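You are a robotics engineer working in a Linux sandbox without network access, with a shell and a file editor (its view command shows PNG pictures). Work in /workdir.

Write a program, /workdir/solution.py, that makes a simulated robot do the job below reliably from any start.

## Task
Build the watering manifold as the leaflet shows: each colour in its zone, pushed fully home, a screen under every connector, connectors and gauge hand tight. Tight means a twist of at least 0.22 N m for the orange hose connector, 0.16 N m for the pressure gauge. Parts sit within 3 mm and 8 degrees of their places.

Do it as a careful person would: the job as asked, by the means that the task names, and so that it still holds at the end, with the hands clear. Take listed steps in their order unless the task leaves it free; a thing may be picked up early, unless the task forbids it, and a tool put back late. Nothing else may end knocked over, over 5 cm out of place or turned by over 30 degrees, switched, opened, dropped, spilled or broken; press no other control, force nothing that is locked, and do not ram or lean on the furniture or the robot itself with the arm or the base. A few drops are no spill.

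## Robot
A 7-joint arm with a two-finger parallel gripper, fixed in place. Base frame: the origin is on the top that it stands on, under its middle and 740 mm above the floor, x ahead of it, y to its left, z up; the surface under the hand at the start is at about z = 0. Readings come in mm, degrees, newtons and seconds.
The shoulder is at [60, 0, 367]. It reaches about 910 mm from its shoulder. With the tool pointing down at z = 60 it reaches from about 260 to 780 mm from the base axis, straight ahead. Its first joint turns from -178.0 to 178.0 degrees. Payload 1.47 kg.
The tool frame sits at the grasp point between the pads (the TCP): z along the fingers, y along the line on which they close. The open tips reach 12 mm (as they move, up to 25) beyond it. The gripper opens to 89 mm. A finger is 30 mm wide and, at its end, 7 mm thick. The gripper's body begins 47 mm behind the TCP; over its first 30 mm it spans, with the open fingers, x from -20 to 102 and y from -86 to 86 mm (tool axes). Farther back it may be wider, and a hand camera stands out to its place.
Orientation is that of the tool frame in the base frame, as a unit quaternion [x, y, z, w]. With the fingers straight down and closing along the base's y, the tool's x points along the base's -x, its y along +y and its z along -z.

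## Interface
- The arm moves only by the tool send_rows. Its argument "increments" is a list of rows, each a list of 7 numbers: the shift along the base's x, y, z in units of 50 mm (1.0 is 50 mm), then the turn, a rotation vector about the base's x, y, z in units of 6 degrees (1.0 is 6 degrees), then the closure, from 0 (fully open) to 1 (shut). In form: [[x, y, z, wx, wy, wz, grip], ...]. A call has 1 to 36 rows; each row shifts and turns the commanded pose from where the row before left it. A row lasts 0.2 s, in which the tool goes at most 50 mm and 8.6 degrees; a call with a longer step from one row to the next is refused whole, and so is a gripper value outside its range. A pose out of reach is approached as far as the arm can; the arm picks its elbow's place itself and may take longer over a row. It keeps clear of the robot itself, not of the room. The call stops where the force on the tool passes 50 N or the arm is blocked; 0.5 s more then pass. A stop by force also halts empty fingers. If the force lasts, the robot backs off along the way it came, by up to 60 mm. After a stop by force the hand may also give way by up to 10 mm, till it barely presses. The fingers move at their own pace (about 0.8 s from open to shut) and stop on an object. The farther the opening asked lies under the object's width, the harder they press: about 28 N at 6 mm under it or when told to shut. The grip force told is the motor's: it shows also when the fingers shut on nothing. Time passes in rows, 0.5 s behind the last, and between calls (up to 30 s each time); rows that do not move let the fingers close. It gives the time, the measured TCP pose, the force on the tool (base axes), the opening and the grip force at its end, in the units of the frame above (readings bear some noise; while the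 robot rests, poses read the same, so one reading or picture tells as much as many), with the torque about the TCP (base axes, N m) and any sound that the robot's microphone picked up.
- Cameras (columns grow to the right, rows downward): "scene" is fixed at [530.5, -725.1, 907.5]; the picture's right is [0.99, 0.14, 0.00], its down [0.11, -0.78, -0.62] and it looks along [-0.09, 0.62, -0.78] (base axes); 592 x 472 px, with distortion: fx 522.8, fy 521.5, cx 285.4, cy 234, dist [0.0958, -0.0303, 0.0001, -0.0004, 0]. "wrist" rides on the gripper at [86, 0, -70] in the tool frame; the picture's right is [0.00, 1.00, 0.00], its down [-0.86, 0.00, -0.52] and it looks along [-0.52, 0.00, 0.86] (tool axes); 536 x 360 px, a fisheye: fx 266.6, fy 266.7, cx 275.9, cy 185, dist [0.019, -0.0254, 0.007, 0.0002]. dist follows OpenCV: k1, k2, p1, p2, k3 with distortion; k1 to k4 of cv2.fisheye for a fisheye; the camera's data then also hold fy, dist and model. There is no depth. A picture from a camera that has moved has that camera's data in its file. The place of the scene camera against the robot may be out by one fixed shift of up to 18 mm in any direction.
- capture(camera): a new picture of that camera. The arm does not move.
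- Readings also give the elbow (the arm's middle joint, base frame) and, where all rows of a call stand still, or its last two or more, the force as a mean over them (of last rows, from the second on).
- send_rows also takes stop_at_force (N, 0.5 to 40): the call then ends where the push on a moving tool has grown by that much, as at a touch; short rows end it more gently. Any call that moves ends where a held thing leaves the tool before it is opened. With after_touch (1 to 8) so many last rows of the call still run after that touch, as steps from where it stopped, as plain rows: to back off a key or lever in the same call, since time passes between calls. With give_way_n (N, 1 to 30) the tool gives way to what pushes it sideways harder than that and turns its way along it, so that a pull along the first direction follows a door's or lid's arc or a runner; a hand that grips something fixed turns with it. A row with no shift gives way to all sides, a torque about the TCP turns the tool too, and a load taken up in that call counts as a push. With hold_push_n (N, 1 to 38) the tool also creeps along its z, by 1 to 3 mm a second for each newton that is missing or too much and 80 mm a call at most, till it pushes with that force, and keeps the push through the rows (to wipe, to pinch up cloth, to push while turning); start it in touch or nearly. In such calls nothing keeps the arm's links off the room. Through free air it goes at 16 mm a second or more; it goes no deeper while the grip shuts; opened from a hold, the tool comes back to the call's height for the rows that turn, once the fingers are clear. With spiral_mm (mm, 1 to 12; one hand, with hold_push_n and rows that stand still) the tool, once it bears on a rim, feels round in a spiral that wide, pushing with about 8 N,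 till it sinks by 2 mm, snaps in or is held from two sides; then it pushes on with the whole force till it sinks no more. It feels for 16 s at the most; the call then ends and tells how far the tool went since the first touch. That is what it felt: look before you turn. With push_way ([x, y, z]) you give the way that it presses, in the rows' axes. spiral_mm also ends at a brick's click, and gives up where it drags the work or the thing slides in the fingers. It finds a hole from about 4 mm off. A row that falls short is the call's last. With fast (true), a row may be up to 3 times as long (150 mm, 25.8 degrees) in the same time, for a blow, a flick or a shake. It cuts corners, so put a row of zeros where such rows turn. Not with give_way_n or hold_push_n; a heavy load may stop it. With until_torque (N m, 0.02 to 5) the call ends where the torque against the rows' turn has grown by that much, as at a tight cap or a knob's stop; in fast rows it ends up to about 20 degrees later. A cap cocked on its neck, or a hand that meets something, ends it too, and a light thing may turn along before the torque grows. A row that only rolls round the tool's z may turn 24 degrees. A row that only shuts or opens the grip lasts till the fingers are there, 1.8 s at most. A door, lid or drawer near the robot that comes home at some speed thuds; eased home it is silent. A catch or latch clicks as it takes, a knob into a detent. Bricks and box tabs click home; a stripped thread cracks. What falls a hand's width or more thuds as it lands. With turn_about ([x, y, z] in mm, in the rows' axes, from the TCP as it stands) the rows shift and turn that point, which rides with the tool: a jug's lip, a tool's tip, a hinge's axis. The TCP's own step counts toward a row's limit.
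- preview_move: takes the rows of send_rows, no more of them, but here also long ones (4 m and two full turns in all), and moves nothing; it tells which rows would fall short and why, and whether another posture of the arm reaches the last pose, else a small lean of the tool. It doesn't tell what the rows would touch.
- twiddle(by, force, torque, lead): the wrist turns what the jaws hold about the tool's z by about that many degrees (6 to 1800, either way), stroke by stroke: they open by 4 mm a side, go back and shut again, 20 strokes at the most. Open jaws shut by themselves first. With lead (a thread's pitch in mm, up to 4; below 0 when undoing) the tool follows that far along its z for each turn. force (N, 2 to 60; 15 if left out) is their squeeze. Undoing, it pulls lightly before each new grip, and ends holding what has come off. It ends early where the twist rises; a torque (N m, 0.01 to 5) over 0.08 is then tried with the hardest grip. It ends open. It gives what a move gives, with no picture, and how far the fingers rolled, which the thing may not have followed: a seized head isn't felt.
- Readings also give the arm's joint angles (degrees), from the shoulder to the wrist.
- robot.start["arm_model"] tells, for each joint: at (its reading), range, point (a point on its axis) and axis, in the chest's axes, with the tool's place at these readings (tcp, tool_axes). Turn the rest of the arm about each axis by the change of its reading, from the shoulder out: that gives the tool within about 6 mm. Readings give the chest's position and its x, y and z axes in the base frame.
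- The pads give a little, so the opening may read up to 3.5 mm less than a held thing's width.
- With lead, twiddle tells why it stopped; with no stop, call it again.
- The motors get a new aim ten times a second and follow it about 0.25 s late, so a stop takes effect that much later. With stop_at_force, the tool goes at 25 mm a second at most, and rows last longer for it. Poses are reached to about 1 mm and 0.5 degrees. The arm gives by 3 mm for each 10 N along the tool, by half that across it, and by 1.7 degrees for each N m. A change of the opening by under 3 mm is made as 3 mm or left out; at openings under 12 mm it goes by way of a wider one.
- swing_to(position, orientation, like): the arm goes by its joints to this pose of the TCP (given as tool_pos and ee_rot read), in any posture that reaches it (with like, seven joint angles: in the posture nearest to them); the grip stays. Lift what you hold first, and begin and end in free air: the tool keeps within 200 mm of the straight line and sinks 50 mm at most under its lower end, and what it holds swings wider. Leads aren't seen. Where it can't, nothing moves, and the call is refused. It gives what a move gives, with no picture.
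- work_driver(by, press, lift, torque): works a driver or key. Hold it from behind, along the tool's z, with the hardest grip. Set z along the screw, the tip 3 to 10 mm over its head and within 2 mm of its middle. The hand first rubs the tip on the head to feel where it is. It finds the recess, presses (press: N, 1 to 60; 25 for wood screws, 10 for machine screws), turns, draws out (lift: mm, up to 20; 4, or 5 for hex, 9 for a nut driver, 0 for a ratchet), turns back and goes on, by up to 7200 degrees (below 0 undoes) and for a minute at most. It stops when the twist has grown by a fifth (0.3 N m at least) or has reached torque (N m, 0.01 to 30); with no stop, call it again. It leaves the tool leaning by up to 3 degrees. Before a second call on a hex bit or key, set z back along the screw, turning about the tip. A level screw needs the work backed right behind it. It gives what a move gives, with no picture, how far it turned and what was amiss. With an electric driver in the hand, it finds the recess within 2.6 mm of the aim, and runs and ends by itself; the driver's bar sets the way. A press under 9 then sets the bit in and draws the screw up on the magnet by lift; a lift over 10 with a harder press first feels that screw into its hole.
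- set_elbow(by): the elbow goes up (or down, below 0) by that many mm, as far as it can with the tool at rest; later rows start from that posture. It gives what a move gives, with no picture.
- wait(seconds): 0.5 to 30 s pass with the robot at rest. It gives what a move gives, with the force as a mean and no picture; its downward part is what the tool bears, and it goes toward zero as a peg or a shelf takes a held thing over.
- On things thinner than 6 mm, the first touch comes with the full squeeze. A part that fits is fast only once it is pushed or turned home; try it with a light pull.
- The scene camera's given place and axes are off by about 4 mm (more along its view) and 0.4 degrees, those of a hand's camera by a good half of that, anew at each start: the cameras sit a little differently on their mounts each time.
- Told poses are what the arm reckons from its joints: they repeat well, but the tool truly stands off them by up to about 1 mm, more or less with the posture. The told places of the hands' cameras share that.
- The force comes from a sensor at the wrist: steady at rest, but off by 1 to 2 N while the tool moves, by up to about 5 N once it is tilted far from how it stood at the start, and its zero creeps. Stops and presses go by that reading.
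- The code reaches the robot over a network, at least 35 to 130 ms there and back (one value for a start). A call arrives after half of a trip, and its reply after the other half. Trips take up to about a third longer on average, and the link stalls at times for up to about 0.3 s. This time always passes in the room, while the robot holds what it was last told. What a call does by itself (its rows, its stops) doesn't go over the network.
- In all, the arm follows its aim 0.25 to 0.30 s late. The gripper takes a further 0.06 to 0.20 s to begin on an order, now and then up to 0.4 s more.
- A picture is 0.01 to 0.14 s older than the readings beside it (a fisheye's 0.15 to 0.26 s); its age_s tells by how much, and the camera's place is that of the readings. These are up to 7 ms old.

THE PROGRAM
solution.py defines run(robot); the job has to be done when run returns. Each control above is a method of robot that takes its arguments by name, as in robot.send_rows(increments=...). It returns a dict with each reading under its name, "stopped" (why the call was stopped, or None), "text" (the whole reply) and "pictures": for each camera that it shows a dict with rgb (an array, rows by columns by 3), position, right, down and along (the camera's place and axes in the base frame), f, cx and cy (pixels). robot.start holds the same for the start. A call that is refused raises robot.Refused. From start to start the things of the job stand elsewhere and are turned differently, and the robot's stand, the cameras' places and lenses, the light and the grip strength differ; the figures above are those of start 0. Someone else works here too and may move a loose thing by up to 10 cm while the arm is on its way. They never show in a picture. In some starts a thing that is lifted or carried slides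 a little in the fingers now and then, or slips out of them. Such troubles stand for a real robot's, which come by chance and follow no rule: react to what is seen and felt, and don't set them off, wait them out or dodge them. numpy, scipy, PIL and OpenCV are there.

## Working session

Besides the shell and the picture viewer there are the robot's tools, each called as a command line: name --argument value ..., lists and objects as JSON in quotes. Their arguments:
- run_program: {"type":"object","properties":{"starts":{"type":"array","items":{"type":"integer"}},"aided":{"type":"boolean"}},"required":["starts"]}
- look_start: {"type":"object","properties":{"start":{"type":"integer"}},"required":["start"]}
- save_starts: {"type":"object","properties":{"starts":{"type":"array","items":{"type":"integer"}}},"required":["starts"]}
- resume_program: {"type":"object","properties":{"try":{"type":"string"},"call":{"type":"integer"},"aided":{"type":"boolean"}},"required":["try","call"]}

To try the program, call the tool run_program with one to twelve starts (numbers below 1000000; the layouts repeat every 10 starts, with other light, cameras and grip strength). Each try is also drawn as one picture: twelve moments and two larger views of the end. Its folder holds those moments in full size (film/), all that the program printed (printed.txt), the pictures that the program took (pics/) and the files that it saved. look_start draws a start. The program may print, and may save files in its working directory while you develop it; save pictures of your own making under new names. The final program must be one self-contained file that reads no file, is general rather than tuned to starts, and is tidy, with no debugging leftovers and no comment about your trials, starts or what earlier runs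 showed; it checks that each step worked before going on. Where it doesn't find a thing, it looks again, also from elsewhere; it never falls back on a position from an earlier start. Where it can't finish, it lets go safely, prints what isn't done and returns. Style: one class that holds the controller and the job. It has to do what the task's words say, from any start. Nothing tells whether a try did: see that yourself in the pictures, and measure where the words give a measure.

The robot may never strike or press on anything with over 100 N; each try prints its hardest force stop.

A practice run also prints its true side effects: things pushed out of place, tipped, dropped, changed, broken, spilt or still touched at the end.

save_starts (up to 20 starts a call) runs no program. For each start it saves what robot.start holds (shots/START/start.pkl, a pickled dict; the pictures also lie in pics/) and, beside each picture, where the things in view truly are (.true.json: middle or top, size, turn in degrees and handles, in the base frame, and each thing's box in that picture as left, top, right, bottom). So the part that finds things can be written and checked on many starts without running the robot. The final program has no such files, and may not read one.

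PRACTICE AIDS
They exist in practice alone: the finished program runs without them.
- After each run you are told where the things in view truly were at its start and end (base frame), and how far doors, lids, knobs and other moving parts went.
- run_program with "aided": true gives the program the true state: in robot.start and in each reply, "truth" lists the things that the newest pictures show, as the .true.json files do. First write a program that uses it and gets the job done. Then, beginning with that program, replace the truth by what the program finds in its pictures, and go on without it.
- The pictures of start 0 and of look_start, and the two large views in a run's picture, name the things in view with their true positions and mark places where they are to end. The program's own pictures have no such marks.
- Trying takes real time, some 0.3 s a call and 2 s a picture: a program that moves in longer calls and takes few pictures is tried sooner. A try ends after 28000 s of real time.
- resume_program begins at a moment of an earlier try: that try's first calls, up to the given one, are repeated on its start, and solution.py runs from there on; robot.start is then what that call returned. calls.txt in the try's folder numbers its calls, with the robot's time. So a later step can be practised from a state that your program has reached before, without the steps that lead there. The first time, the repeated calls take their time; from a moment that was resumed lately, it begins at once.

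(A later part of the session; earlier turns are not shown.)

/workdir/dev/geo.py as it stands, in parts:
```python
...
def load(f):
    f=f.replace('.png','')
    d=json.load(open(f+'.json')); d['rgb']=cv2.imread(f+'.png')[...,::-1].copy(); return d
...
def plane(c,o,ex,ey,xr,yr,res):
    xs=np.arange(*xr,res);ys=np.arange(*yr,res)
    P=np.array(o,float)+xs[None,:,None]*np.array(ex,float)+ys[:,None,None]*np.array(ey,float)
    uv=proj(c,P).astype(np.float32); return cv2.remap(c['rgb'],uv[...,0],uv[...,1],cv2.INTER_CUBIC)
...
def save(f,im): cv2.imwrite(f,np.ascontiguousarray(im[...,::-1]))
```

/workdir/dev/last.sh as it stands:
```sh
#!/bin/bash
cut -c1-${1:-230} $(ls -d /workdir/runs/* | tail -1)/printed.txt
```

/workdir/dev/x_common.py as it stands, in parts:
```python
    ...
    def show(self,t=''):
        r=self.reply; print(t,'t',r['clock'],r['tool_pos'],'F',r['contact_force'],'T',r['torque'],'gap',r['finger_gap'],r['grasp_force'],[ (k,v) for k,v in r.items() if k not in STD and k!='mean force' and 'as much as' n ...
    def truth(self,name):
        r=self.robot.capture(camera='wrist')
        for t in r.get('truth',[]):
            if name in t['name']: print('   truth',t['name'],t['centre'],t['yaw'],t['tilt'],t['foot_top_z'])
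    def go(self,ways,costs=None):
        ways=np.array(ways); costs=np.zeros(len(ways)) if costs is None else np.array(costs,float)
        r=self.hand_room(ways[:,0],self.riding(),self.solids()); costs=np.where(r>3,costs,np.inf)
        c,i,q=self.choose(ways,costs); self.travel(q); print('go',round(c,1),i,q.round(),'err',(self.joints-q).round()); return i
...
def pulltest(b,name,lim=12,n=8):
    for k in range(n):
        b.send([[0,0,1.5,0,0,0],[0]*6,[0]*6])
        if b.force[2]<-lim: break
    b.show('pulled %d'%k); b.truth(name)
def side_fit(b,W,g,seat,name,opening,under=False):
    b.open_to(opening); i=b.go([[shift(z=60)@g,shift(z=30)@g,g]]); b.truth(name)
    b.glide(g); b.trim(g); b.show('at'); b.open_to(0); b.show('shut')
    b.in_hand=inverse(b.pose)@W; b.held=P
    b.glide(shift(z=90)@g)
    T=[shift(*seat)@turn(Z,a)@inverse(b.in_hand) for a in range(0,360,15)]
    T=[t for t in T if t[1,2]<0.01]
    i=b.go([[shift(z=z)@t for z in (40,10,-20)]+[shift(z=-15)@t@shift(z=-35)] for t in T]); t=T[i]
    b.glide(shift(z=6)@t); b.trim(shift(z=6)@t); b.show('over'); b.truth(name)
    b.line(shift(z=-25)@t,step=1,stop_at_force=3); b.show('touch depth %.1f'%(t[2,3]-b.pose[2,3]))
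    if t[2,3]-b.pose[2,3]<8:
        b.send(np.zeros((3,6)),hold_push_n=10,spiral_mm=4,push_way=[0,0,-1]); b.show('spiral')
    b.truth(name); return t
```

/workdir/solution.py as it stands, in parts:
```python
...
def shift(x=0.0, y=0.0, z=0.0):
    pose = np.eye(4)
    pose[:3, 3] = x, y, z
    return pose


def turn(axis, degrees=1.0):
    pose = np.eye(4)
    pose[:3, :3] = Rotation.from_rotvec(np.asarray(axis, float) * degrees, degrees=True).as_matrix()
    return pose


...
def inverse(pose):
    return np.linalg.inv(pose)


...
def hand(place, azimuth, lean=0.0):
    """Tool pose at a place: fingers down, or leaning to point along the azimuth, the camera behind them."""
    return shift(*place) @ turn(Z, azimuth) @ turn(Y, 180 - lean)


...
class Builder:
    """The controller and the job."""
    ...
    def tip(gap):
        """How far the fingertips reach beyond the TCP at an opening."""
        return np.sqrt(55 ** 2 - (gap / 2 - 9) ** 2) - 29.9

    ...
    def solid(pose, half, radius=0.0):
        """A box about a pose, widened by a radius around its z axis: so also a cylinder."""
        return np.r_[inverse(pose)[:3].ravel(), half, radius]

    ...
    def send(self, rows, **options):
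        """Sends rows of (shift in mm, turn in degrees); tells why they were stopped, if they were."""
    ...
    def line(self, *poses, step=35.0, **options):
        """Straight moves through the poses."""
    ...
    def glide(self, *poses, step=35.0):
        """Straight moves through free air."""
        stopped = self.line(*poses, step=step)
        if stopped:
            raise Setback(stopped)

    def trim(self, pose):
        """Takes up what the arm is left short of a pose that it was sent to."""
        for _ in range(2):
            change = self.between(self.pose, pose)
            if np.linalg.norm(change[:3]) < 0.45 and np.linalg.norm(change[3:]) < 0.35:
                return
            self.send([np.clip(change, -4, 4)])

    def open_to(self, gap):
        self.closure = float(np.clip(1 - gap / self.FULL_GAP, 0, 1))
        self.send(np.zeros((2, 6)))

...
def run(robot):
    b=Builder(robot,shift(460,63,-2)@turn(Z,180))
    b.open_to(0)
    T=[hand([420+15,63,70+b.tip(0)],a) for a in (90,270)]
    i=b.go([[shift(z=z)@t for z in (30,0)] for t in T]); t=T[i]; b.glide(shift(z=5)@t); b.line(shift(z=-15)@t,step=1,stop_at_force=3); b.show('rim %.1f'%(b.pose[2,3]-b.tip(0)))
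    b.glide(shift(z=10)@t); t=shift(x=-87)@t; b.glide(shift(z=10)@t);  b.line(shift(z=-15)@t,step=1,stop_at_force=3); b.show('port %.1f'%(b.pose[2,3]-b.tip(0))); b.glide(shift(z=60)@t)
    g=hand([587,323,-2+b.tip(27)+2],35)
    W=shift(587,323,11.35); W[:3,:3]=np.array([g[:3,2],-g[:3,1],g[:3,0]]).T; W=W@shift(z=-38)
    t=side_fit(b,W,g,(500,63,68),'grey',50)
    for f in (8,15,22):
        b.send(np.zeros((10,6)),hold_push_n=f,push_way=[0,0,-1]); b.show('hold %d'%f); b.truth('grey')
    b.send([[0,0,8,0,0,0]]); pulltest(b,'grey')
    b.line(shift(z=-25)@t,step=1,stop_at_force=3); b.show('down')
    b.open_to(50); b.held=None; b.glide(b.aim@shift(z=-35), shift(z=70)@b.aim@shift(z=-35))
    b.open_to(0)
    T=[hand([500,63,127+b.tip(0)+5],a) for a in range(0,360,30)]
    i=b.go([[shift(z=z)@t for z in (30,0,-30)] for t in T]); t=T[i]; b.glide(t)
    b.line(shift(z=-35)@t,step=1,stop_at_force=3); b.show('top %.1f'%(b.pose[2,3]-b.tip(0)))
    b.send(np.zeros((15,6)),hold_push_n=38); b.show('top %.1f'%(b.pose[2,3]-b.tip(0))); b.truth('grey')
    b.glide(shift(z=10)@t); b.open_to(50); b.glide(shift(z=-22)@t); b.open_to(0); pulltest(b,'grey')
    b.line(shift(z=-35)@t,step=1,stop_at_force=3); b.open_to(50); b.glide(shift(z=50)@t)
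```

```bash
cd /workdir && ls runs/010_start2 runs/010_start2/film start0/pics shots/2 shots/2/pics; cat runs/010_start2/calls.txt | head -50; dev/last.sh; cat shots/2/pics/*scene*.true.json | head -c 6000
```

```text
runs/010_start2:
calls.txt
film
film.png
pics
printed.txt
solution.py

runs/010_start2/film:
00_0s.png
01_12s.png
02_18s.png
03_30s.png
04_41s.png
05_52s.png
06_58s.png
07_71s.png
08_79s.png
09_92s.png
10_98s.png
11_107s.png

shots/2:
pics
start.pkl

shots/2/pics:
000_scene.json
000_scene.png
000_scene.true.json
000_wrist.json
000_wrist.png
000_wrist.true.json

start0/pics:
000_scene.json
000_scene.png
000_wrist.json
000_wrist.png
1 1.8 s send_rows
2 3.7 s swing_to
3 4.5 s send_rows
4 6.5 s send_rows
5 7.4 s send_rows
6 8.6 s send_rows
7 11.6 s send_rows
8 12.6 s send_rows
9 14.2 s send_rows
10 16.1 s swing_to
11 17.6 s swing_to
12 17.7 s capture
13 18.7 s send_rows
14 19.5 s send_rows
15 20.2 s send_rows
16 21.9 s send_rows
17 23.0 s send_rows
18 24.8 s swing_to
19 27.3 s swing_to
20 29.9 s swing_to
21 32.2 s swing_to
22 33.0 s send_rows
23 33.8 s send_rows
24 34.6 s send_rows
25 34.7 s capture
26 41.3 s send_rows
27 41.4 s capture
28 44.0 s send_rows
29 44.0 s capture
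30 46.6 s send_rows
31 46.7 s capture
32 49.3 s send_rows
33 49.3 s capture
34 50.1 s send_rows
35 51.3 s send_rows
36 52.5 s send_rows
37 53.7 s send_rows
38 54.9 s send_rows
39 56.1 s send_rows
40 57.3 s send_rows
41 58.5 s send_rows
42 59.7 s send_rows
43 59.7 s capture
44 63.1 s send_rows
45 64.7 s send_rows
46 66.1 s send_rows
47 67.7 s send_rows
48 69.0 s swing_to
49 70.7 s swing_to
50 71.5 s send_rows
go 0.5 1 [ 17.   8.  -8. 148.   2.  25. -82.] err [-1.  0.  1. -0. -0.  0. -0.]
rim 69.9 t 6.5 [435.3, 63.2, 94.3] F [-0.2, -0.1, 0.3] T [0.01, -0.04, 0.0] gap 0.0 22.1 [] STOP
port 69.8 t 11.6 [348.3, 62.9, 94.2] F [-0.4, 0.0, 0.5] T [0.01, -0.05, 0.01] gap 0.0 21.8 [] STOP
go 1.8 0 [ -12.   73.   66.   85.  -69.   69. -150.] err [ 1. -2. -3. -0.  3. -2. -1.]
   truth grey riser [634.0, 301.0, 11.0] 118.0 90 [-7.0, 30.0]
at t 20.2 [586.9, 322.8, 24.6] F [-0.4, 0.0, 0.1] T [-0.01, -0.05, 0.0] gap 49.6 0.0 [] 
shut t 21.9 [586.8, 322.9, 24.5] F [-0.1, 0.0, 0.2] T [-0.01, 0.0, 0.0] gap 0.0 22.8 [] 
go 3.5 7 [ 66.  67. -34.  93. -33.  92. 141.] err [-0. -0.  0.  0. -1. -0.  0.]
over t 34.6 [500.5, 76.8, 112.2] F [-0.3, -0.1, 0.0] T [0.0, 0.0, 0.03] gap 0.0 22.7 [] 
   truth grey riser [645.0, 293.0, 11.0] -58.0 90 [-3.0, 26.0]
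touch depth 21.2 t 41.3 [500.2, 76.9, 85.0] F [-0.6, -0.4, 0.8] T [0.05, 0.02, 0.07] gap 0.0 22.7 [] STOP
   truth grey riser [645.0, 293.0, 11.0] -58.0 90 [-3.0, 26.0]
hold 8 t 44.0 [500.2, 76.9, 85.0] F [-2.5, 0.2, 6.1] T [0.1, 0.06, 0.04] gap 0.0 23.1 [] 
   truth grey riser [645.0, 293.0, 11.0] -58.0 90 [-3.0, 26.0]
hold 15 t 46.6 [500.3, 76.9, 84.9] F [-6.6, 1.2, 16.4] T [0.12, 0.12, 0.06] gap 0.0 22.6 [] 
   truth grey riser [645.0, 293.0, 11.0] -58.0 90 [-3.0, 26.0]
hold 22 t 49.3 [500.3, 76.9, 84.9] F [-9.5, 1.9, 23.9] T [0.16, 0.17, 0.05] gap 0.0 22.8 [] 
   truth grey riser [645.0, 293.0, 11.0] -58.0 90 [-3.0, 26.0]
pulled 7 t 59.7 [500.1, 76.6, 96.1] F [-0.6, -0.2, 0.2] T [0.03, 0.01, 0.07] gap 0.0 22.7 [] 
   truth grey riser [645.0, 293.0, 11.0] -58.0 90 [-3.0, 26.0]
down t 63.1 [500.3, 75.4, 84.9] F [-0.9, -0.3, 1.0] T [0.04, 0.01, 0.08] gap 0.0 23.0 [] STOP
go 0.6 3 [ 13.   8.  -5. 133.   1.  39.  97.] err [-0. -0.  0. -0. -0.  0.  0.]
top 96.0 t 79.3 [500.4, 63.1, 120.4] F [-0.2, -0.1, 0.1] T [0.02, -0.01, 0.01] gap 0.0 22.5 [] 
top 69.9 t 82.9 [500.2, 63.2, 94.3] F [-17.5, -2.5, 36.9] T [-0.03, 0.38, 0.02] gap 0.0 21.9 [] 
   truth grey riser [645.0, 293.0, 11.0] -58.0 90 [-3.0, 26.0]
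pulled 7 t 98.1 [500.6, 62.8, 147.2] F [-0.2, -0.2, -0.4] T [0.04, -0.02, 0.0] gap 0.0 19.9 [] 
   truth grey riser [645.0, 293.0, 11.0] -58.0 90 [-3.0, 26.0]
{"time_s": 0.0, "things": [{"name": "filter screen", "centre": [570.0, 243.0, 7.0], "size": [25.0, 25.0, 18.0], "yaw": 10.0, "tilt": 0, "foot_top_z": [-2.0, 16.0], "box": [262, 250, 276, 264]}, {"name": "filter screen", "centre": [363.0, 126.0, 7.0], "size": [25.0, 25.0, 18.0], "yaw": -149.0, "tilt": 0, "foot_top_z": [-2.0, 16.0], "box": [401, 276, 417, 290]}, {"name": "filter screen", "centre": [407.0, -24.0, 7.0], "size": [25.0, 25.0, 18.0], "yaw": -169.0, "tilt": 0, "foot_top_z": [-2.0, 16.0], "box": [433, 228, 447, 241]}, {"name": "white riser", "centre": [711.0, 258.0, 11.0], "size": [27.0, 27.0, 62.0], "yaw": -162.0, "tilt": 90, "foot_top_z": [-2.0, 25.0], "box": [196, 212, 227, 241]}, {"name": "red shut-off valve", "centre": [218.0, 172.0, 14.0], "size": [39.0, 53.0, 66.0], "yaw": 81.0, "tilt": 90, "foot_top_z": [-16.0, 44.0], "box": [450, 321, 503, 367]}, {"name": "orange hose connector", "centre": [460.0, -5.0, 18.0], "size": [35.0, 35.0, 40.0], "yaw": -70.0, "tilt": 0, "foot_top_z": [-2.0, 38.0], "box": [405, 213, 418, 233]}, {"name": "grey riser", "centre": [587.0, 323.0, 11.0], "size": [27.0, 27.0, 76.0], "yaw": -55.0, "tilt": 90, "foot_top_z": [-2.0, 25.0], "box": [202, 262, 251, 283]}, {"name": "blue shut-off valve", "centre": [346.0, -20.0, 14.0], "size": [39.0, 53.0, 66.0], "yaw": 1.0, "tilt": 90, "foot_top_z": [-16.0, 44.0], "box": [456, 235, 488, 264]}, {"name": "orange hose connector", "centre": [675.0, 72.0, 18.0], "size": [35.0, 35.0, 40.0], "yaw": 149.0, "tilt": 0, "foot_top_z": [-2.0, 38.0], "box": [289, 184, 307, 207]}, {"name": "purple riser", "centre": [618.0, -6.0, 11.0], "size": [27.0, 27.0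, 90.0], "yaw": 94.0, "tilt": 90, "foot_top_z": [-2.0, 25.0], "box": [324, 180, 367, 208]}, {"name": "green shut-off valve", "centre": [294.0, 366.0, 14.0], "size": [39.0, 53.0, 66.0], "yaw": 180.0, "tilt": 90, "foot_top_z": [-16.0, 44.0], "box": [313, 361, 363, 415]}, {"name": "orange hose connector", "centre": [459.0, 296.0, 18.0], "size": [35.0, 35.0, 40.0], "yaw": 144.0, "tilt": 0, "foot_top_z": [-2.0, 38.0], "box": [280, 287, 303, 316]}, {"name": "pressure gauge", "centre": [317.0, 270.0, 20.0], "size": [50.0, 50.0, 43.0], "yaw": 60.0, "tilt": 0, "foot_top_z": [-2.0, 41.0], "box": [356, 317, 393, 354]}, {"name": "plywood screen holder", "centre": [460.0, 183.0, 11.0], "size": [270.0, 50.0, 25.0], "yaw": 180.0, "tilt": 0, "foot_top_z": [-2.0, 23.0], "box": [275, 234, 414, 326]}, {"name": "manifold leaflet", "centre": [460.0, -166.0, 131.0], "size": [420.0, 193.0, 265.0], "yaw": -180.0, "tilt": 0, "foot_top_z": [-2.0, 263.0], "box": [346, 54, 597, 268]}]}
```

View /workdir/start0/pics/000_scene.png

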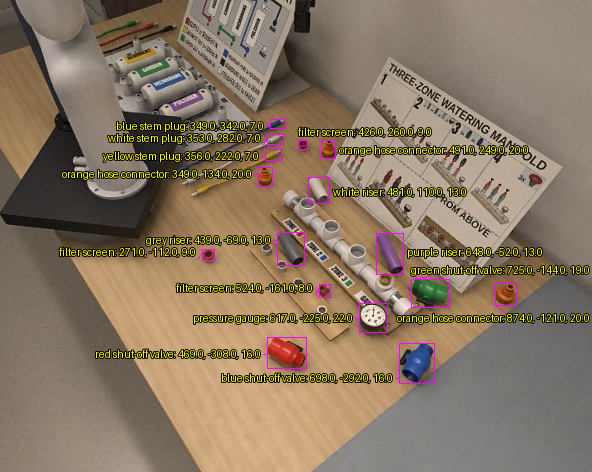

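```bash
cd /workdir && cat >> dev/x_common.py <<'EOF'
def tr(b,name,near=None):
    r=b.robot.capture(camera='wrist'); L=[t for t in r.get('truth',[]) if name in t['name']]
    if not L:
        r=b.robot.capture(camera='scene'); L=[t for t in r.get('truth',[]) if name in t['name']]
    if near is not None: L.sort(key=lambda t:np.linalg.norm(np.array(t['centre'][:2])-near[:2]))
    print('   truth',L[0]); return L[0]
def hover(b,name,poses,near=None,opening=50):
    b.open_to(opening)
    t=tr(b,name,near)
    for k in range(4):
        G=poses(t); i=b.go([[shift(z=70)@g,shift(z=30)@g,g] for g in G]); b.robot.wait(seconds=3)
        u=tr(b,name,np.array(t['centre']))
        if np.abs(np.array(u['centre'])-t['centre']).max()<2: return G[i],u
        t=u
def put(b,seat,rot=range(0,360,15)):
    T=[shift(*seat)@turn(Z,a)@inverse(b.in_hand) for a in rot]
    if len(T)>1: T=[t for t in T if t[1,2]<0.01]
    i=b.go([[shift(z=z)@t for z in (40,10,-20)]+[shift(z=-15)@t@shift(z=-35)] for t in T]); t=T[i]
    b.glide(shift(z=6)@t); b.trim(shift(z=6)@t); b.show('over')
    b.line(shift(z=-25)@t,step=1,stop_at_force=3); b.show('touch depth %.1f'%(t[2,3]-b.pose[2,3]))
    if t[2,3]-b.pose[2,3]<8:
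        b.send(np.zeros((3,6)),hold_push_n=10,spiral_mm=4,push_way=[0,0,-1]); b.show('spiral')
    return t
EOF
cat > dev/x_r.py <<'EOF'
def run(robot):
    b=Builder(robot,shift(460,63,-2)@turn(Z,180))
    g,u=hover(b,'grey',lambda t:[hand([*t['centre'][:2],-2+b.tip(27)+2],t['yaw']+90)])
    W=shift(*u['centre'][:2],11.35); W[:3,:3]=np.array([g[:3,2],-g[:3,1],g[:3,0]]).T; W=W@shift(z=-38)
    b.glide(g); b.trim(g); b.open_to(0); b.show('shut'); b.in_hand=inverse(b.pose)@W; b.held=P
    b.glide(shift(z=90)@g)
    t=put(b,(500,63,70)); tr(b,'grey')
    for f in (8,15,22):
        b.send(np.zeros((10,6)),hold_push_n=f,push_way=[0,0,-1]); b.show('hold %d'%f); b.truth('grey')
    b.send([[0,0,8,0,0,0]]); pulltest(b,'grey')
    b.line(shift(z=-25)@t,step=1,stop_at_force=3); b.show('down')
    b.open_to(50); b.held=None; b.glide(b.aim@shift(z=-35), shift(z=70)@b.aim@shift(z=-35))
    b.open_to(0)
    T=[hand([500,63,127+b.tip(0)+5],a) for a in range(0,360,30)]
    i=b.go([[shift(z=z)@t for z in (30,0,-30)] for t in T]); t=T[i]; b.glide(t)
    b.line(shift(z=-35)@t,step=1,stop_at_force=3); b.show('top %.1f'%(b.pose[2,3]-b.tip(0)))
    b.send(np.zeros((15,6)),hold_push_n=38); b.show('top %.1f'%(b.pose[2,3]-b.tip(0))); b.truth('grey')
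    b.glide(shift(z=10)@t); b.open_to(50); b.glide(shift(z=-22)@t); b.open_to(0); pulltest(b,'grey')
    b.line(shift(z=-35)@t,step=1,stop_at_force=3); b.open_to(50); b.glide(shift(z=50)@t)
EOF
cat src/*.py dev/x_common.py dev/x_r.py > solution.py
```

```text
(no output)
```

run_program --starts '[2]' --aided true

```text
start 2: the program ran to its end; ended at 84 s after 58 calls; force stops 0; side effects: none; picture: runs/011_start2/film.png
truly, at the start (base frame, mm): filter screen middle [570.0, 243.0, 7.0], turned 10.0 degrees; filter screen middle [363.0, 126.0, 7.0], turned -149.0 degrees; filter screen middle [407.0, -24.0, 7.0], turned -169.0 degrees; white riser middle [711.0, 258.0, 11.0], turned -162.0 degrees; red shut-off valve middle [218.0, 172.0, 14.0], turned 81.0 degrees; orange hose connector middle [460.0, -5.0, 18.0], turned -70.0 degrees; grey riser middle [587.0, 323.0, 11.0], turned -55.0 degrees; blue shut-off valve middle [346.0, -20.0, 14.0], turned 1.0 degrees; orange hose connector middle [675.0, 72.0, 18.0], turned 149.0 degrees; purple riser middle [618.0, -6.0, 11.0], turned 94.0 degrees; green shut-off valve middle [294.0, 366.0, 14.0], turned 180.0 degrees; orange hose connector middle [459.0, 296.0, 18.0], turned 144.0 degrees; pressure gauge middle [317.0, 270.0, 20.0], turned 60.0 degrees; plywood screen holder middle [460.0, 183.0, 11.0], turned 180.0 degrees; manifold leaflet middle [460.0, -166.0, 131.0], turned -180.0 degrees
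truly, at the end (base frame, mm): filter screen middle [570.0, 243.0, 7.0], turned 10.0 degrees; filter screen middle [363.0, 126.0, 7.0], turned -149.0 degrees; filter screen middle [407.0, -24.0, 7.0], turned -169.0 degrees; white riser middle [711.0, 258.0, 11.0], turned -162.0 degrees; red shut-off valve middle [218.0, 172.0, 14.0], turned 81.0 degrees; orange hose connector middle [460.0, -5.0, 18.0], turned -70.0 degrees; grey riser middle [500.0, 63.0, 90.0], turned 88.0 degrees; blue shut-off valve middle [346.0, -20.0, 14.0], turned 1.0 degrees; orange hose connector middle [675.0, 72.0, 18.0], turned 149.0 degrees; purple riser middle [618.0, -6.0, 11.0], turned 94.0 degrees; green shut-off valve middle [294.0, 366.0, 14.0], turned 180.0 degrees; orange hose connector middle [459.0, 296.0, 18.0], turned 144.0 degrees; pressure gauge middle [317.0, 270.0, 20.0], turned 60.0 degrees; plywood screen holder middle [460.0, 183.0, 11.0], turned 180.0 degrees; manifold leaflet middle [460.0, -166.0, 131.0], turned -180.0 degrees; yellow tube middle [805.0, 98.0, 3.0]
   truth {'name': 'grey riser', 'centre': [587.0, 323.0, 11.0], 'size': [27.0, 27.0, 76.0], 'yaw': -55.0, 'tilt': 90, 'foot_top_z': [-2.0, 25.0]}
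go 1.8 0 [ -11.   70.   63.   85.  -65.   67. -151.] err [ 1. -2. -2.  0.  2. -2. -1.]
   truth {'name': 'grey riser', 'centre': [587.0, 323.0, 11.0], 'size': [27.0, 27.0, 76.0], 'yaw': -55.0, 'tilt': 90, 'foot_top_z': [-2.0, 25.0]}
shut t 10.4 [587.2, 322.9, 25.1] F [0.0, 0.0, -0.1] T [0.0, -0.02, 0.0] gap 26.4 28.3 [] 
go 3.7 7 [ 43.  59.  -6.  90. -52. 105. 153.] err [-0.  0.  0. -0. -0.  0. -0.]
over t 22.6 [499.2, 77.1, 114.2] F [-0.3, -0.4, 0.4] T [0.12, 0.02, 0.04] gap 26.4 27.7 [] 
touch depth 17.6 t 28.6 [500.2, 76.4, 90.3] F [-0.5, -0.2, 1.1] T [0.06, 0.02, 0.04] gap 26.4 27.7 [] STOP
   truth {'name': 'grey riser', 'centre': [500.0, 63.0, 90.0], 'size': [27.0, 27.0, 76.0], 'yaw': 90.0, 'tilt': 0, 'foot_top_z': [52.0, 128.0]}
hold 8 t 31.3 [500.3, 76.5, 90.2] F [-3.5, 0.2, 8.4] T [-0.04, 0.07, 0.03] gap 26.4 28.2 [] 
   truth grey riser [500.0, 63.0, 90.0] 90.0 0 [52.0, 128.0]
hold 15 t 34.0 [500.3, 76.6, 90.1] F [-5.1, 0.3, 13.7] T [-0.09, 0.12, -0.07] gap 26.4 28.2 [] 
   truth grey riser [500.0, 63.0, 90.0] 90.0 0 [52.0, 128.0]
hold 22 t 36.6 [500.3, 76.7, 89.9] F [-7.9, 1.2, 21.6] T [-0.1, 0.2, -0.05] gap 26.4 27.9 [] 
   truth grey riser [500.0, 63.0, 90.0] 90.0 1 [52.0, 128.0]
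pulled 7 t 47.0 [499.7, 76.6, 100.8] F [-0.4, -0.4, 0.0] T [0.02, 0.01, 0.06] gap 26.4 28.1 [] 
   truth grey riser [500.0, 63.0, 101.0] 90.0 0 [63.0, 139.0]
down t 50.5 [499.9, 76.7, 90.1] F [-0.2, -0.5, 1.0] T [0.03, 0.0, 0.03] gap 26.4 28.1 [] STOP
go 0.6 2 [ 16.   8.  -8. 133.   2.  39. 127.] err [ 3.  0. -3. -0.  1.  0. -1.]
top 128.3 t 60.3 [500.1, 63.0, 152.7] F [-0.1, -0.3, 0.4] T [0.06, -0.03, 0.0] gap 0.0 22.4 [] STOP
top 127.4 t 63.9 [502.6, 63.0, 151.8] F [-14.4, -1.9, 37.3] T [-0.26, 0.43, -0.03] gap 0.0 21.5 [] 
   truth grey riser [501.0, 63.0, 90.0] 90.0 2 [52.0, 129.0]
pulled 7 t 78.5 [498.1, 63.2, 142.5] F [1.7, -1.7, -0.9] T [-0.13, -0.18, 0.0] gap 26.8 27.2 [] 
   truth grey riser [499.0, 64.0, 103.0] 87.0 1 [64.0, 141.0]
```

View /workdir/runs/011_start2/film.png

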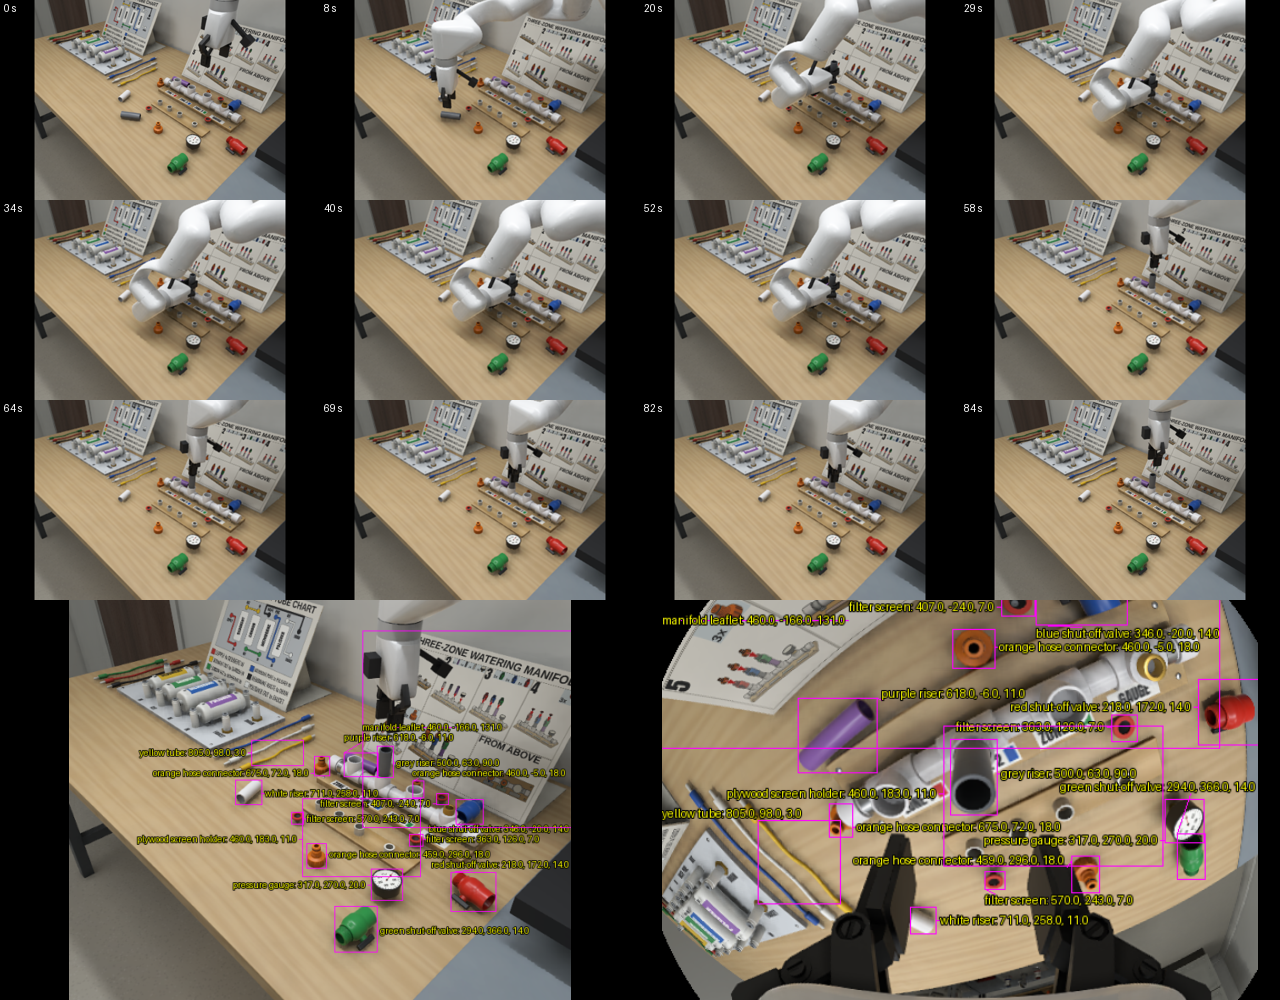

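```bash
cd /workdir && ls -lat v | head -40; ls runs/003_start2/pics | head -60
```

```text
total 14844
-rw-r--r-- 1 agent agent   215662 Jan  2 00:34 a.png
-rw-r--r-- 1 agent agent 12856572 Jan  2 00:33 carve.npz
drwxr-xr-x 2 agent agent     4096 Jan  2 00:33 .
drwxr-xr-x 9 agent agent     4096 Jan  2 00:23 ..
-rw-r--r-- 1 agent agent  2115215 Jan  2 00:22 b.png
000_scene.json
000_scene.png
000_wrist.json
000_wrist.png
003_wrist.json
003_wrist.png
006_wrist.json
006_wrist.png
008_wrist.json
008_wrist.png
010_wrist.json
010_wrist.png
012_wrist.json
012_wrist.png
015_wrist.json
015_wrist.png
018_wrist.json
018_wrist.png
021_wrist.json
021_wrist.png
023_wrist.json
023_wrist.png
025_wrist.json
025_wrist.png
029_wrist.json
029_wrist.png
033_wrist.json
033_wrist.png
038_wrist.json
038_wrist.png
043_wrist.json
043_wrist.png
047_wrist.json
047_wrist.png
052_wrist.json
052_wrist.png
055_wrist.json
055_wrist.png
057_wrist.json
057_wrist.png
059_wrist.json
059_wrist.png
062_wrist.json
062_wrist.png
064_wrist.json
064_wrist.png
```

```bash
cd /workdir && cat > dev/leaf.py <<'EOF'
import sys; sys.path.insert(0,'dev')
from geo import *
import glob
M=np.eye(4); M[:3,:3]=Rot.from_euler('z',180,degrees=True).as_matrix(); M[:3,3]=(460,63,-2)
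o=(M@[0,133,0,1])[:3]; ex=M[:3,0]; up=M[:3,:3]@np.array([0,np.sin(np.radians(26.8)),np.cos(np.radians(26.8))])
best=[]
for f in sorted(glob.glob('runs/003_start2/pics/*wrist.png')):
    c=load(f); p=o+150*up; d=p-c['position']
    a=np.degrees(np.arccos(d@c['along']/np.linalg.norm(d))); print(f,round(np.linalg.norm(d)),round(a))
    if a<35: best.append((np.linalg.norm(d),f))
best.sort()
ims=[plane(load(f),o+300*up,ex,-up,(-220,220),(0,300),0.4) for _,f in best[:2]]
save('v/a.png',np.vstack(ims))
EOF
python3 dev/leaf.py
```

```text
runs/003_start2/pics/000_wrist.png 392 45
runs/003_start2/pics/003_wrist.png 442 26
runs/003_start2/pics/006_wrist.png 290 2
runs/003_start2/pics/008_wrist.png 194 25
runs/003_start2/pics/010_wrist.png 195 25
runs/003_start2/pics/012_wrist.png 172 21
runs/003_start2/pics/015_wrist.png 212 40
runs/003_start2/pics/018_wrist.png 349 50
runs/003_start2/pics/021_wrist.png 328 48
runs/003_start2/pics/023_wrist.png 329 47
runs/003_start2/pics/025_wrist.png 348 50
runs/003_start2/pics/029_wrist.png 530 58
runs/003_start2/pics/033_wrist.png 628 59
runs/003_start2/pics/038_wrist.png 536 57
runs/003_start2/pics/043_wrist.png 496 59
runs/003_start2/pics/047_wrist.png 577 59
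runs/003_start2/pics/052_wrist.png 544 45
runs/003_start2/pics/055_wrist.png 544 45
runs/003_start2/pics/057_wrist.png 544 45
runs/003_start2/pics/059_wrist.png 544 45
runs/003_start2/pics/062_wrist.png 544 45
runs/003_start2/pics/064_wrist.png 544 45
```

View /workdir/v/a.png

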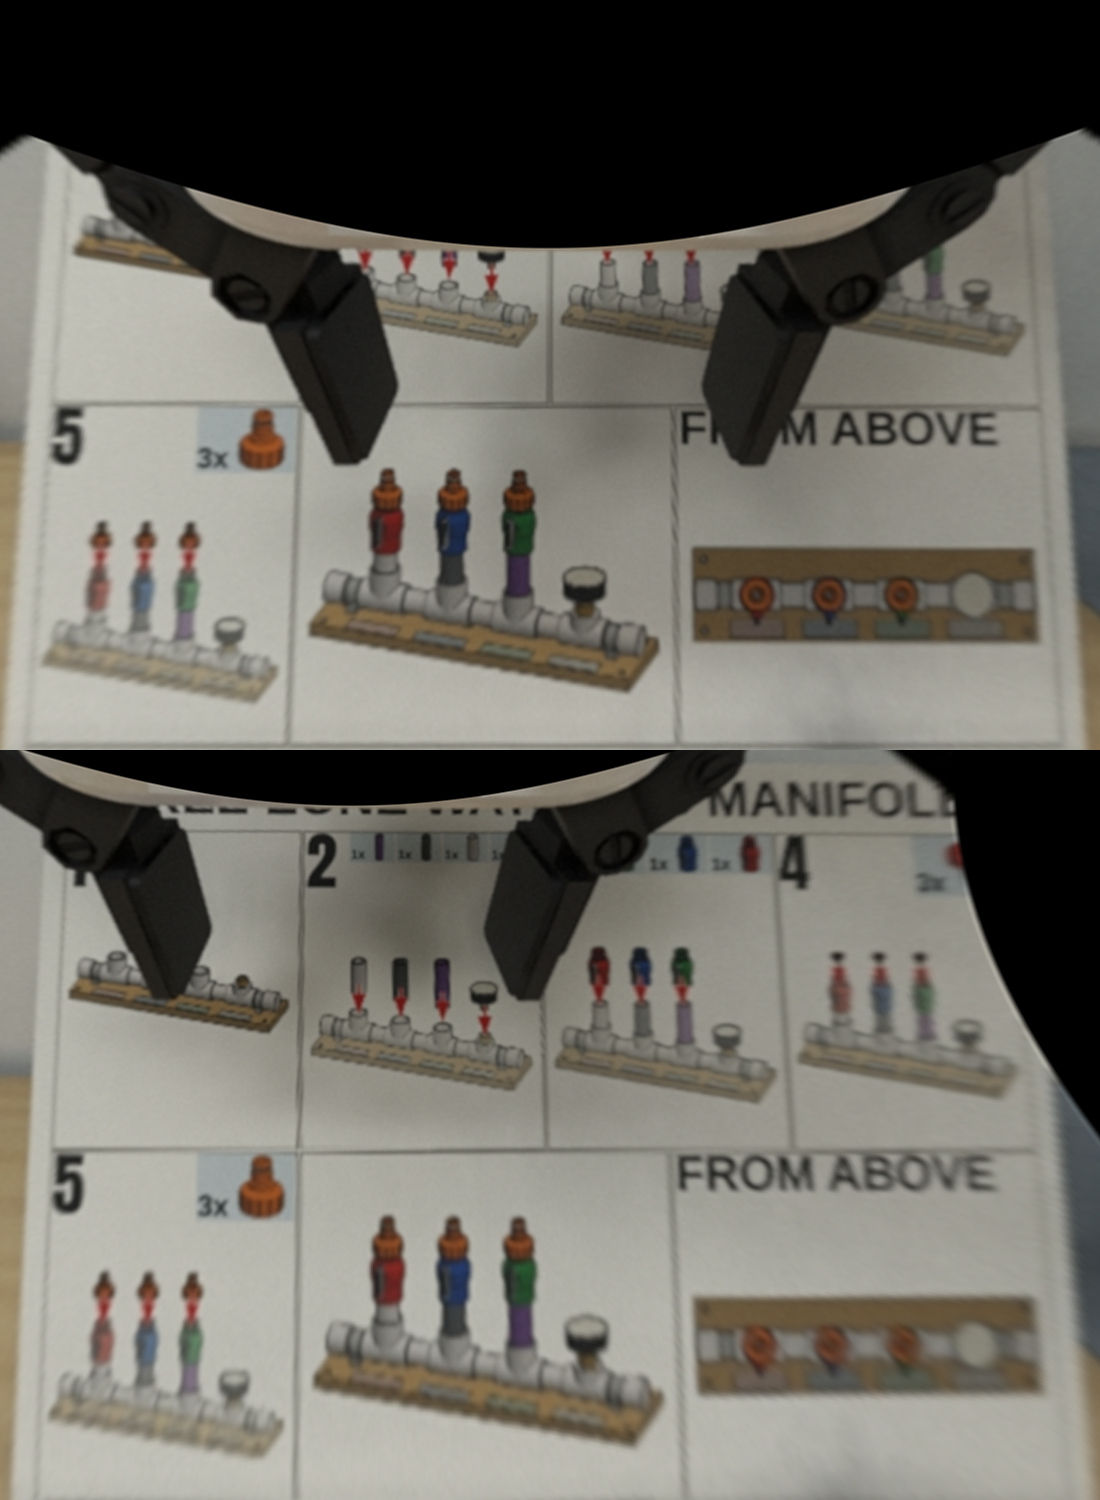

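```bash
cd /workdir && cat > dev/x_r.py <<'EOF'
def run(robot):
    M=shift(460,63,-2)@turn(Z,180)
    b=Builder(robot,M)
    L=M@shift(0,133,0)@turn(X,-26.8)
    for p in ((-30,0,72),(-60,0,85),(130,0,62)):
        # camera looks squarely at p from 110 mm
        C=L@shift(*p)@turn(X,-90)@shift(z=-105)     # camera frame: z along, x right, y down
        cam=np.eye(4); cam[:3,:3]=np.array([[0,1,0],[-0.857,0,-0.515],[-0.515,0,0.857]]).T; cam[:3,3]=(86,0,-70)
        T=[C@turn(Z,a)@turn(X,t)@inverse(cam) for a in (0,90,180,270) for t in (0,-20,20)]
        try:
            i=b.go([[t] for t in T],[(k%3>0)*3 for k in range(len(T))]); robot.capture(camera='wrist')
        except Exception as e: print(e)
EOF
cat src/*.py dev/x_common.py dev/x_r.py > solution.py; python3 - <<'EOF'
import sys; sys.path.insert(0,'/workdir/dev')
from geo import *
M=np.eye(4); M[:3,:3]=Rot.from_euler('z',180,degrees=True).as_matrix(); M[:3,3]=(460,63,-2)
o=(M@[0,133,0,1])[:3]; ex=M[:3,0]; up=M[:3,:3]@np.array([0,np.sin(np.radians(26.8)),np.cos(np.radians(26.8))])
im=plane(load('/workdir/runs/003_start2/pics/012_wrist.png'),o+300*up,ex,-up,(-105,55),(180,285),0.125)
save('/workdir/v/a.png',im)
EOF
```

```text
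(no output)
```

View /workdir/v/a.png

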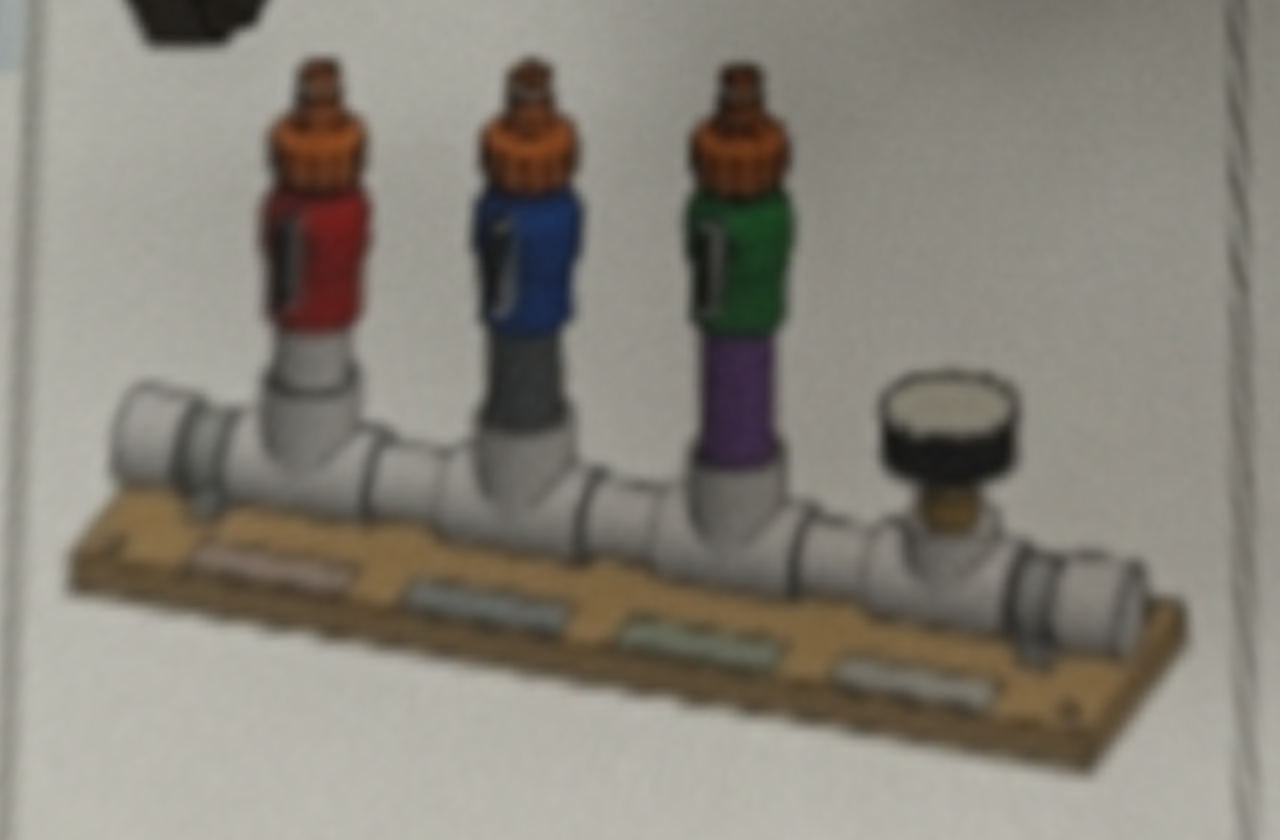

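```bash
cd /workdir && cat > dev/x_r.py <<'EOF'
def run(robot):
    b=Builder(robot,shift(460,63,-2)@turn(Z,180))
    b.extra.append(b.solid(shift(500,63,100),(0,0,28),14))
    g,u=hover(b,'white riser',lambda t:[hand([*t['centre'][:2],-2+b.tip(27)+2],t['yaw']+90)])
    W=shift(*u['centre'][:2],11.35); W[:3,:3]=np.array([g[:3,2],-g[:3,1],g[:3,0]]).T; W=W@shift(z=-31)
    g=shift(*(5*W[:3,2]))@g
    b.glide(g); b.trim(g); b.open_to(0); b.show('shut'); b.in_hand=inverse(b.pose)@W; b.held=P
    b.glide(shift(z=90)@g)
    t=put(b,(580,63,70)); tr(b,'white riser')
    b.send(np.zeros((10,6)),hold_push_n=20,push_way=[0,0,-1]); b.show('hold')
    b.send([[0,0,7,0,0,0]])
    b.open_to(50); b.held=None; b.glide(b.aim@shift(z=-35), shift(z=90)@b.aim@shift(z=-35))
    b.extra.append(b.solid(shift(580,63,90),(0,0,24),14))
    def vp(t):
        a=t['yaw']-90; d=np.array([np.cos(np.radians(a)),np.sin(np.radians(a))]); h=np.array([-d[1],d[0]])
        p=np.array(t['centre'][:2])-7*h+d*(68-33)
        return [hand([*p,-2+b.tip(27)+3],a+180),]
    b.glide(shift(z=60)@b.aim)
    g,u=hover(b,'red shut',vp,opening=45)
    W=shift(*g[:2,3],15); W[:3,:3]=np.array([g[:3,2],-g[:3,1],g[:3,0]]).T; W=W@shift(z=-68)
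    b.glide(g); b.trim(g); b.open_to(0); b.show('shut'); b.in_hand=inverse(b.pose)@W; b.held=P
    b.glide(shift(z=120)@g); tr(b,'red shut')
    t=put(b,(580,63,114)); tr(b,'red shut')
    for f in (8,15,22):
        b.send(np.zeros((10,6)),hold_push_n=f,push_way=[0,0,-1]); b.show('hold %d'%f); b.truth('red shut')
    b.send([[0,0,8,0,0,0]]); pulltest(b,'red shut',n=4); b.truth('white riser')
    b.line(shift(z=-25)@t,step=1,stop_at_force=3); b.show('down')
    b.open_to(50); b.held=None; b.glide(b.aim@shift(z=-45), shift(z=70)@b.aim@shift(z=-45))
    tr(b,'red shut')
EOF
cat src/*.py dev/x_common.py dev/x_r.py > solution.py
```

```text
(no output)
```

resume_program --try "011_start2" --call 58 --aided true

```text
start 2: the program crashed; ended at 139 s after 40 calls; force stops 0; side effects: mf valve0 is still touched; picture: runs/012_start2/film.png
truly, at the start (base frame, mm): filter screen middle [570.0, 243.0, 7.0], turned 10.0 degrees; filter screen middle [363.0, 126.0, 7.0], turned -149.0 degrees; filter screen middle [407.0, -24.0, 7.0], turned -169.0 degrees; white riser middle [711.0, 258.0, 11.0], turned -162.0 degrees; red shut-off valve middle [218.0, 172.0, 14.0], turned 81.0 degrees; orange hose connector middle [460.0, -5.0, 18.0], turned -70.0 degrees; grey riser middle [587.0, 323.0, 11.0], turned -55.0 degrees; blue shut-off valve middle [346.0, -20.0, 14.0], turned 1.0 degrees; orange hose connector middle [675.0, 72.0, 18.0], turned 149.0 degrees; purple riser middle [618.0, -6.0, 11.0], turned 94.0 degrees; green shut-off valve middle [294.0, 366.0, 14.0], turned 180.0 degrees; orange hose connector middle [459.0, 296.0, 18.0], turned 144.0 degrees; pressure gauge middle [317.0, 270.0, 20.0], turned 60.0 degrees; plywood screen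 holder middle [460.0, 183.0, 11.0], turned 180.0 degrees; manifold leaflet middle [460.0, -166.0, 131.0], turned -180.0 degrees
truly, at the end (base frame, mm): filter screen middle [570.0, 243.0, 7.0], turned 10.0 degrees; filter screen middle [363.0, 126.0, 7.0], turned -149.0 degrees; filter screen middle [407.0, -24.0, 7.0], turned -169.0 degrees; white riser middle [580.0, 63.0, 82.0], turned 89.0 degrees; red shut-off valve middle [217.0, 171.0, 134.0], turned 80.0 degrees; orange hose connector middle [460.0, -5.0, 18.0], turned -70.0 degrees; grey riser middle [500.0, 63.0, 90.0], turned 88.0 degrees; blue shut-off valve middle [346.0, -20.0, 14.0], turned 1.0 degrees; orange hose connector middle [675.0, 72.0, 18.0], turned 149.0 degrees; purple riser middle [618.0, -6.0, 11.0], turned 94.0 degrees; green shut-off valve middle [294.0, 366.0, 14.0], turned 180.0 degrees; orange hose connector middle [459.0, 296.0, 18.0], turned 144.0 degrees; pressure gauge middle [317.0, 270.0, 20.0], turned 60.0 degrees; plywood screen holder middle [460.0, 183.0, 11.0], turned 180.0 degrees; manifold leaflet middle [460.0, -166.0, 131.0], turned -180.0 degrees; unfolded red t-shirt middle [-118.0, 333.0, 26.0], its own corners (two of the hem, then the upper outer ends) [[-141.0, 388.0, 6.0], [-94.0, 363.0, 2.0], [-152.0, 324.0, 1.0], [28.0, 335.0, 7.0]], the middle of its top edge [-80.0, 294.0, 2.0], 20% lying open
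, 258.0, 11.0], 'size': [27.0, 27.0, 62.0], 'yaw': -162.0, 'tilt': 90, 'foot_top_z': [-2.0, 25.0]}
shut t 97.5 [709.4, 263.0, 24.6] F [-0.2, -0.2, -0.2] T [0.03, -0.04, 0.01] gap 26.4 27.6 [] 
go 3.6 7 [ 36.  70.  -4.  69. -60. 110. 144.] err [ 1.  0. -2. -0.  2. -1. -1.]
over t 108.2 [579.8, 75.6, 111.8] F [-0.7, -0.2, -0.1] T [0.01, 0.02, 0.1] gap 26.4 28.3 [] 
touch depth 2.4 t 110.8 [580.0, 76.2, 103.8] F [-0.7, -0.7, 0.6] T [0.01, 0.01, 0.05] gap 26.4 28.0 [] STOP
spiral t 113.6 [580.0, 76.4, 88.1] F [-0.8, -0.6, 1.1] T [0.01, 0.02, 0.06] gap 26.4 27.2 [('the tool went since the first touch', [0.2, 0.0, -15.8]), ('stopped in row 3', 'it sank and bears again, or is held from two sides; the commanded pose is now the measured one')] STOP
   truth {'name': 'white riser', 'centre': [580.0, 63.0, 83.0], 'size': [27.0, 27.0, 62.0], 'yaw': 90.0, 'tilt': 1, 'foot_top_z': [52.0, 114.0]}
hold t 116.2 [580.2, 76.5, 86.7] F [-10.0, -0.2, 20.7] T [-0.17, 0.27, -0.08] gap 26.4 27.8 [('heard', 'snap')] 
   truth {'name': 'red shut-off valve', 'centre': [218.0, 172.0, 14.0], 'size': [39.0, 53.0, 66.0], 'yaw': 81.0, 'tilt': 90, 'foot_top_z': [-16.0, 44.0]}
go 5.5 0 [  4.  20.  46. 147. 143. -24. -88.] err [-2.  0.  3.  1. -2. -0.  3.]
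   truth {'name': 'red shut-off valve', 'centre': [218.0, 172.0, 14.0], 'size': [39.0, 53.0, 66.0], 'yaw': 81.0, 'tilt': 90, 'foot_top_z': [-16.0, 44.0]}
shut t 136.7 [251.5, 159.9, 26.2] F [-0.4, -0.2, -0.1] T [0.02, -0.08, 0.0] gap 25.6 28.0 [] 
   truth {'name': 'red shut-off valve', 'centre': [217.0, 171.0, 134.0], 'size': [39.0, 53.0, 66.0], 'yaw': 80.0, 'tilt': 90, 'foot_top_z': [104.0, 164.0]}
Traceback (most recent call last):
  File "solution.py", line 457, in run
    t=put(b,(580,63,114)); tr(b,'red shut')
  File "solution.py", line 429, in put
    i=b.go([[shift(z=z)@t for z in (40,10,-20)]+[shift(z=-15)@t@shift(z=-35)] for t in T]); t=T[i]
  File "solution.py", line 390, in go
    c,i,q=self.choose(ways,costs); self.travel(q); print('go',round(c,1),i,q.round(),'err',(self.joints-q).round()); return i
                                   ~~~~~~~~~~~^^^
  File "solution.py", line 352, in travel
    raise Setback("the arm does not take the planned posture")
<run_path>.Setback: the arm does not take the planned posture
```

```bash
cd /workdir && cat runs/012_start2/calls.txt | tail -22; cat > dev/x_r.py <<'EOF'
def run(robot):
    b=Builder(robot,shift(460,63,-2)@turn(Z,180))
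    b.extra.append(b.solid(shift(500,63,100),(0,0,28),14))
    b.extra.append(b.solid(shift(580,63,90),(0,0,24),14))
    print(b.joints, b.pose)
    g=b.pose
    W=shift(*g[:2,3],135); W[:3,:3]=np.array([g[:3,2],-g[:3,1],g[:3,0]]).T; W=W@shift(z=-68)
    b.in_hand=inverse(b.pose)@W; b.held=P
    old=robot.swing_to
    def sw(**k):
        try: return old(**k)
        except robot.Refused as e: print('refused',np.round(k['like']),np.round(k['position']),e); raise
    robot.swing_to=sw
    try: t=put(b,(580,63,113))
    except Setback as e:
        print(e); b.glide(shift(80,0,80)@b.aim); print(b.joints); t=put(b,(580,63,113))
    tr(b,'red shut')
    for f in (8,15,22):
        b.send(np.zeros((10,6)),hold_push_n=f,push_way=[0,0,-1],give_way_n=1); b.show('hold %d'%f); b.truth('red shut')
    b.send([[0,0,8,0,0,0]]); pulltest(b,'red shut',n=4); b.truth('white riser')
    b.line(shift(z=-25)@t,step=1,stop_at_force=3); b.show('down')
    b.open_to(50); b.held=None; b.glide(b.aim@shift(z=-45), shift(z=70)@b.aim@shift(z=-45))
    tr(b,'red shut')
EOF
cat src/*.py dev/x_common.py dev/x_r.py > solution.py
```

```text
72 107.4 s send_rows
73 108.2 s send_rows
74 110.8 s send_rows
75 113.6 s send_rows
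76 113.7 s capture
77 116.2 s send_rows
78 117.0 s send_rows
79 118.9 s send_rows
80 120.5 s send_rows
81 121.6 s send_rows
82 122.8 s send_rows
83 122.8 s capture
84 125.2 s swing_to
85 127.4 s swing_to
86 129.7 s swing_to
87 133.3 s wait
88 133.3 s capture
89 134.3 s send_rows
90 135.1 s send_rows
91 136.7 s send_rows
92 138.1 s send_rows
93 138.2 s capture
```

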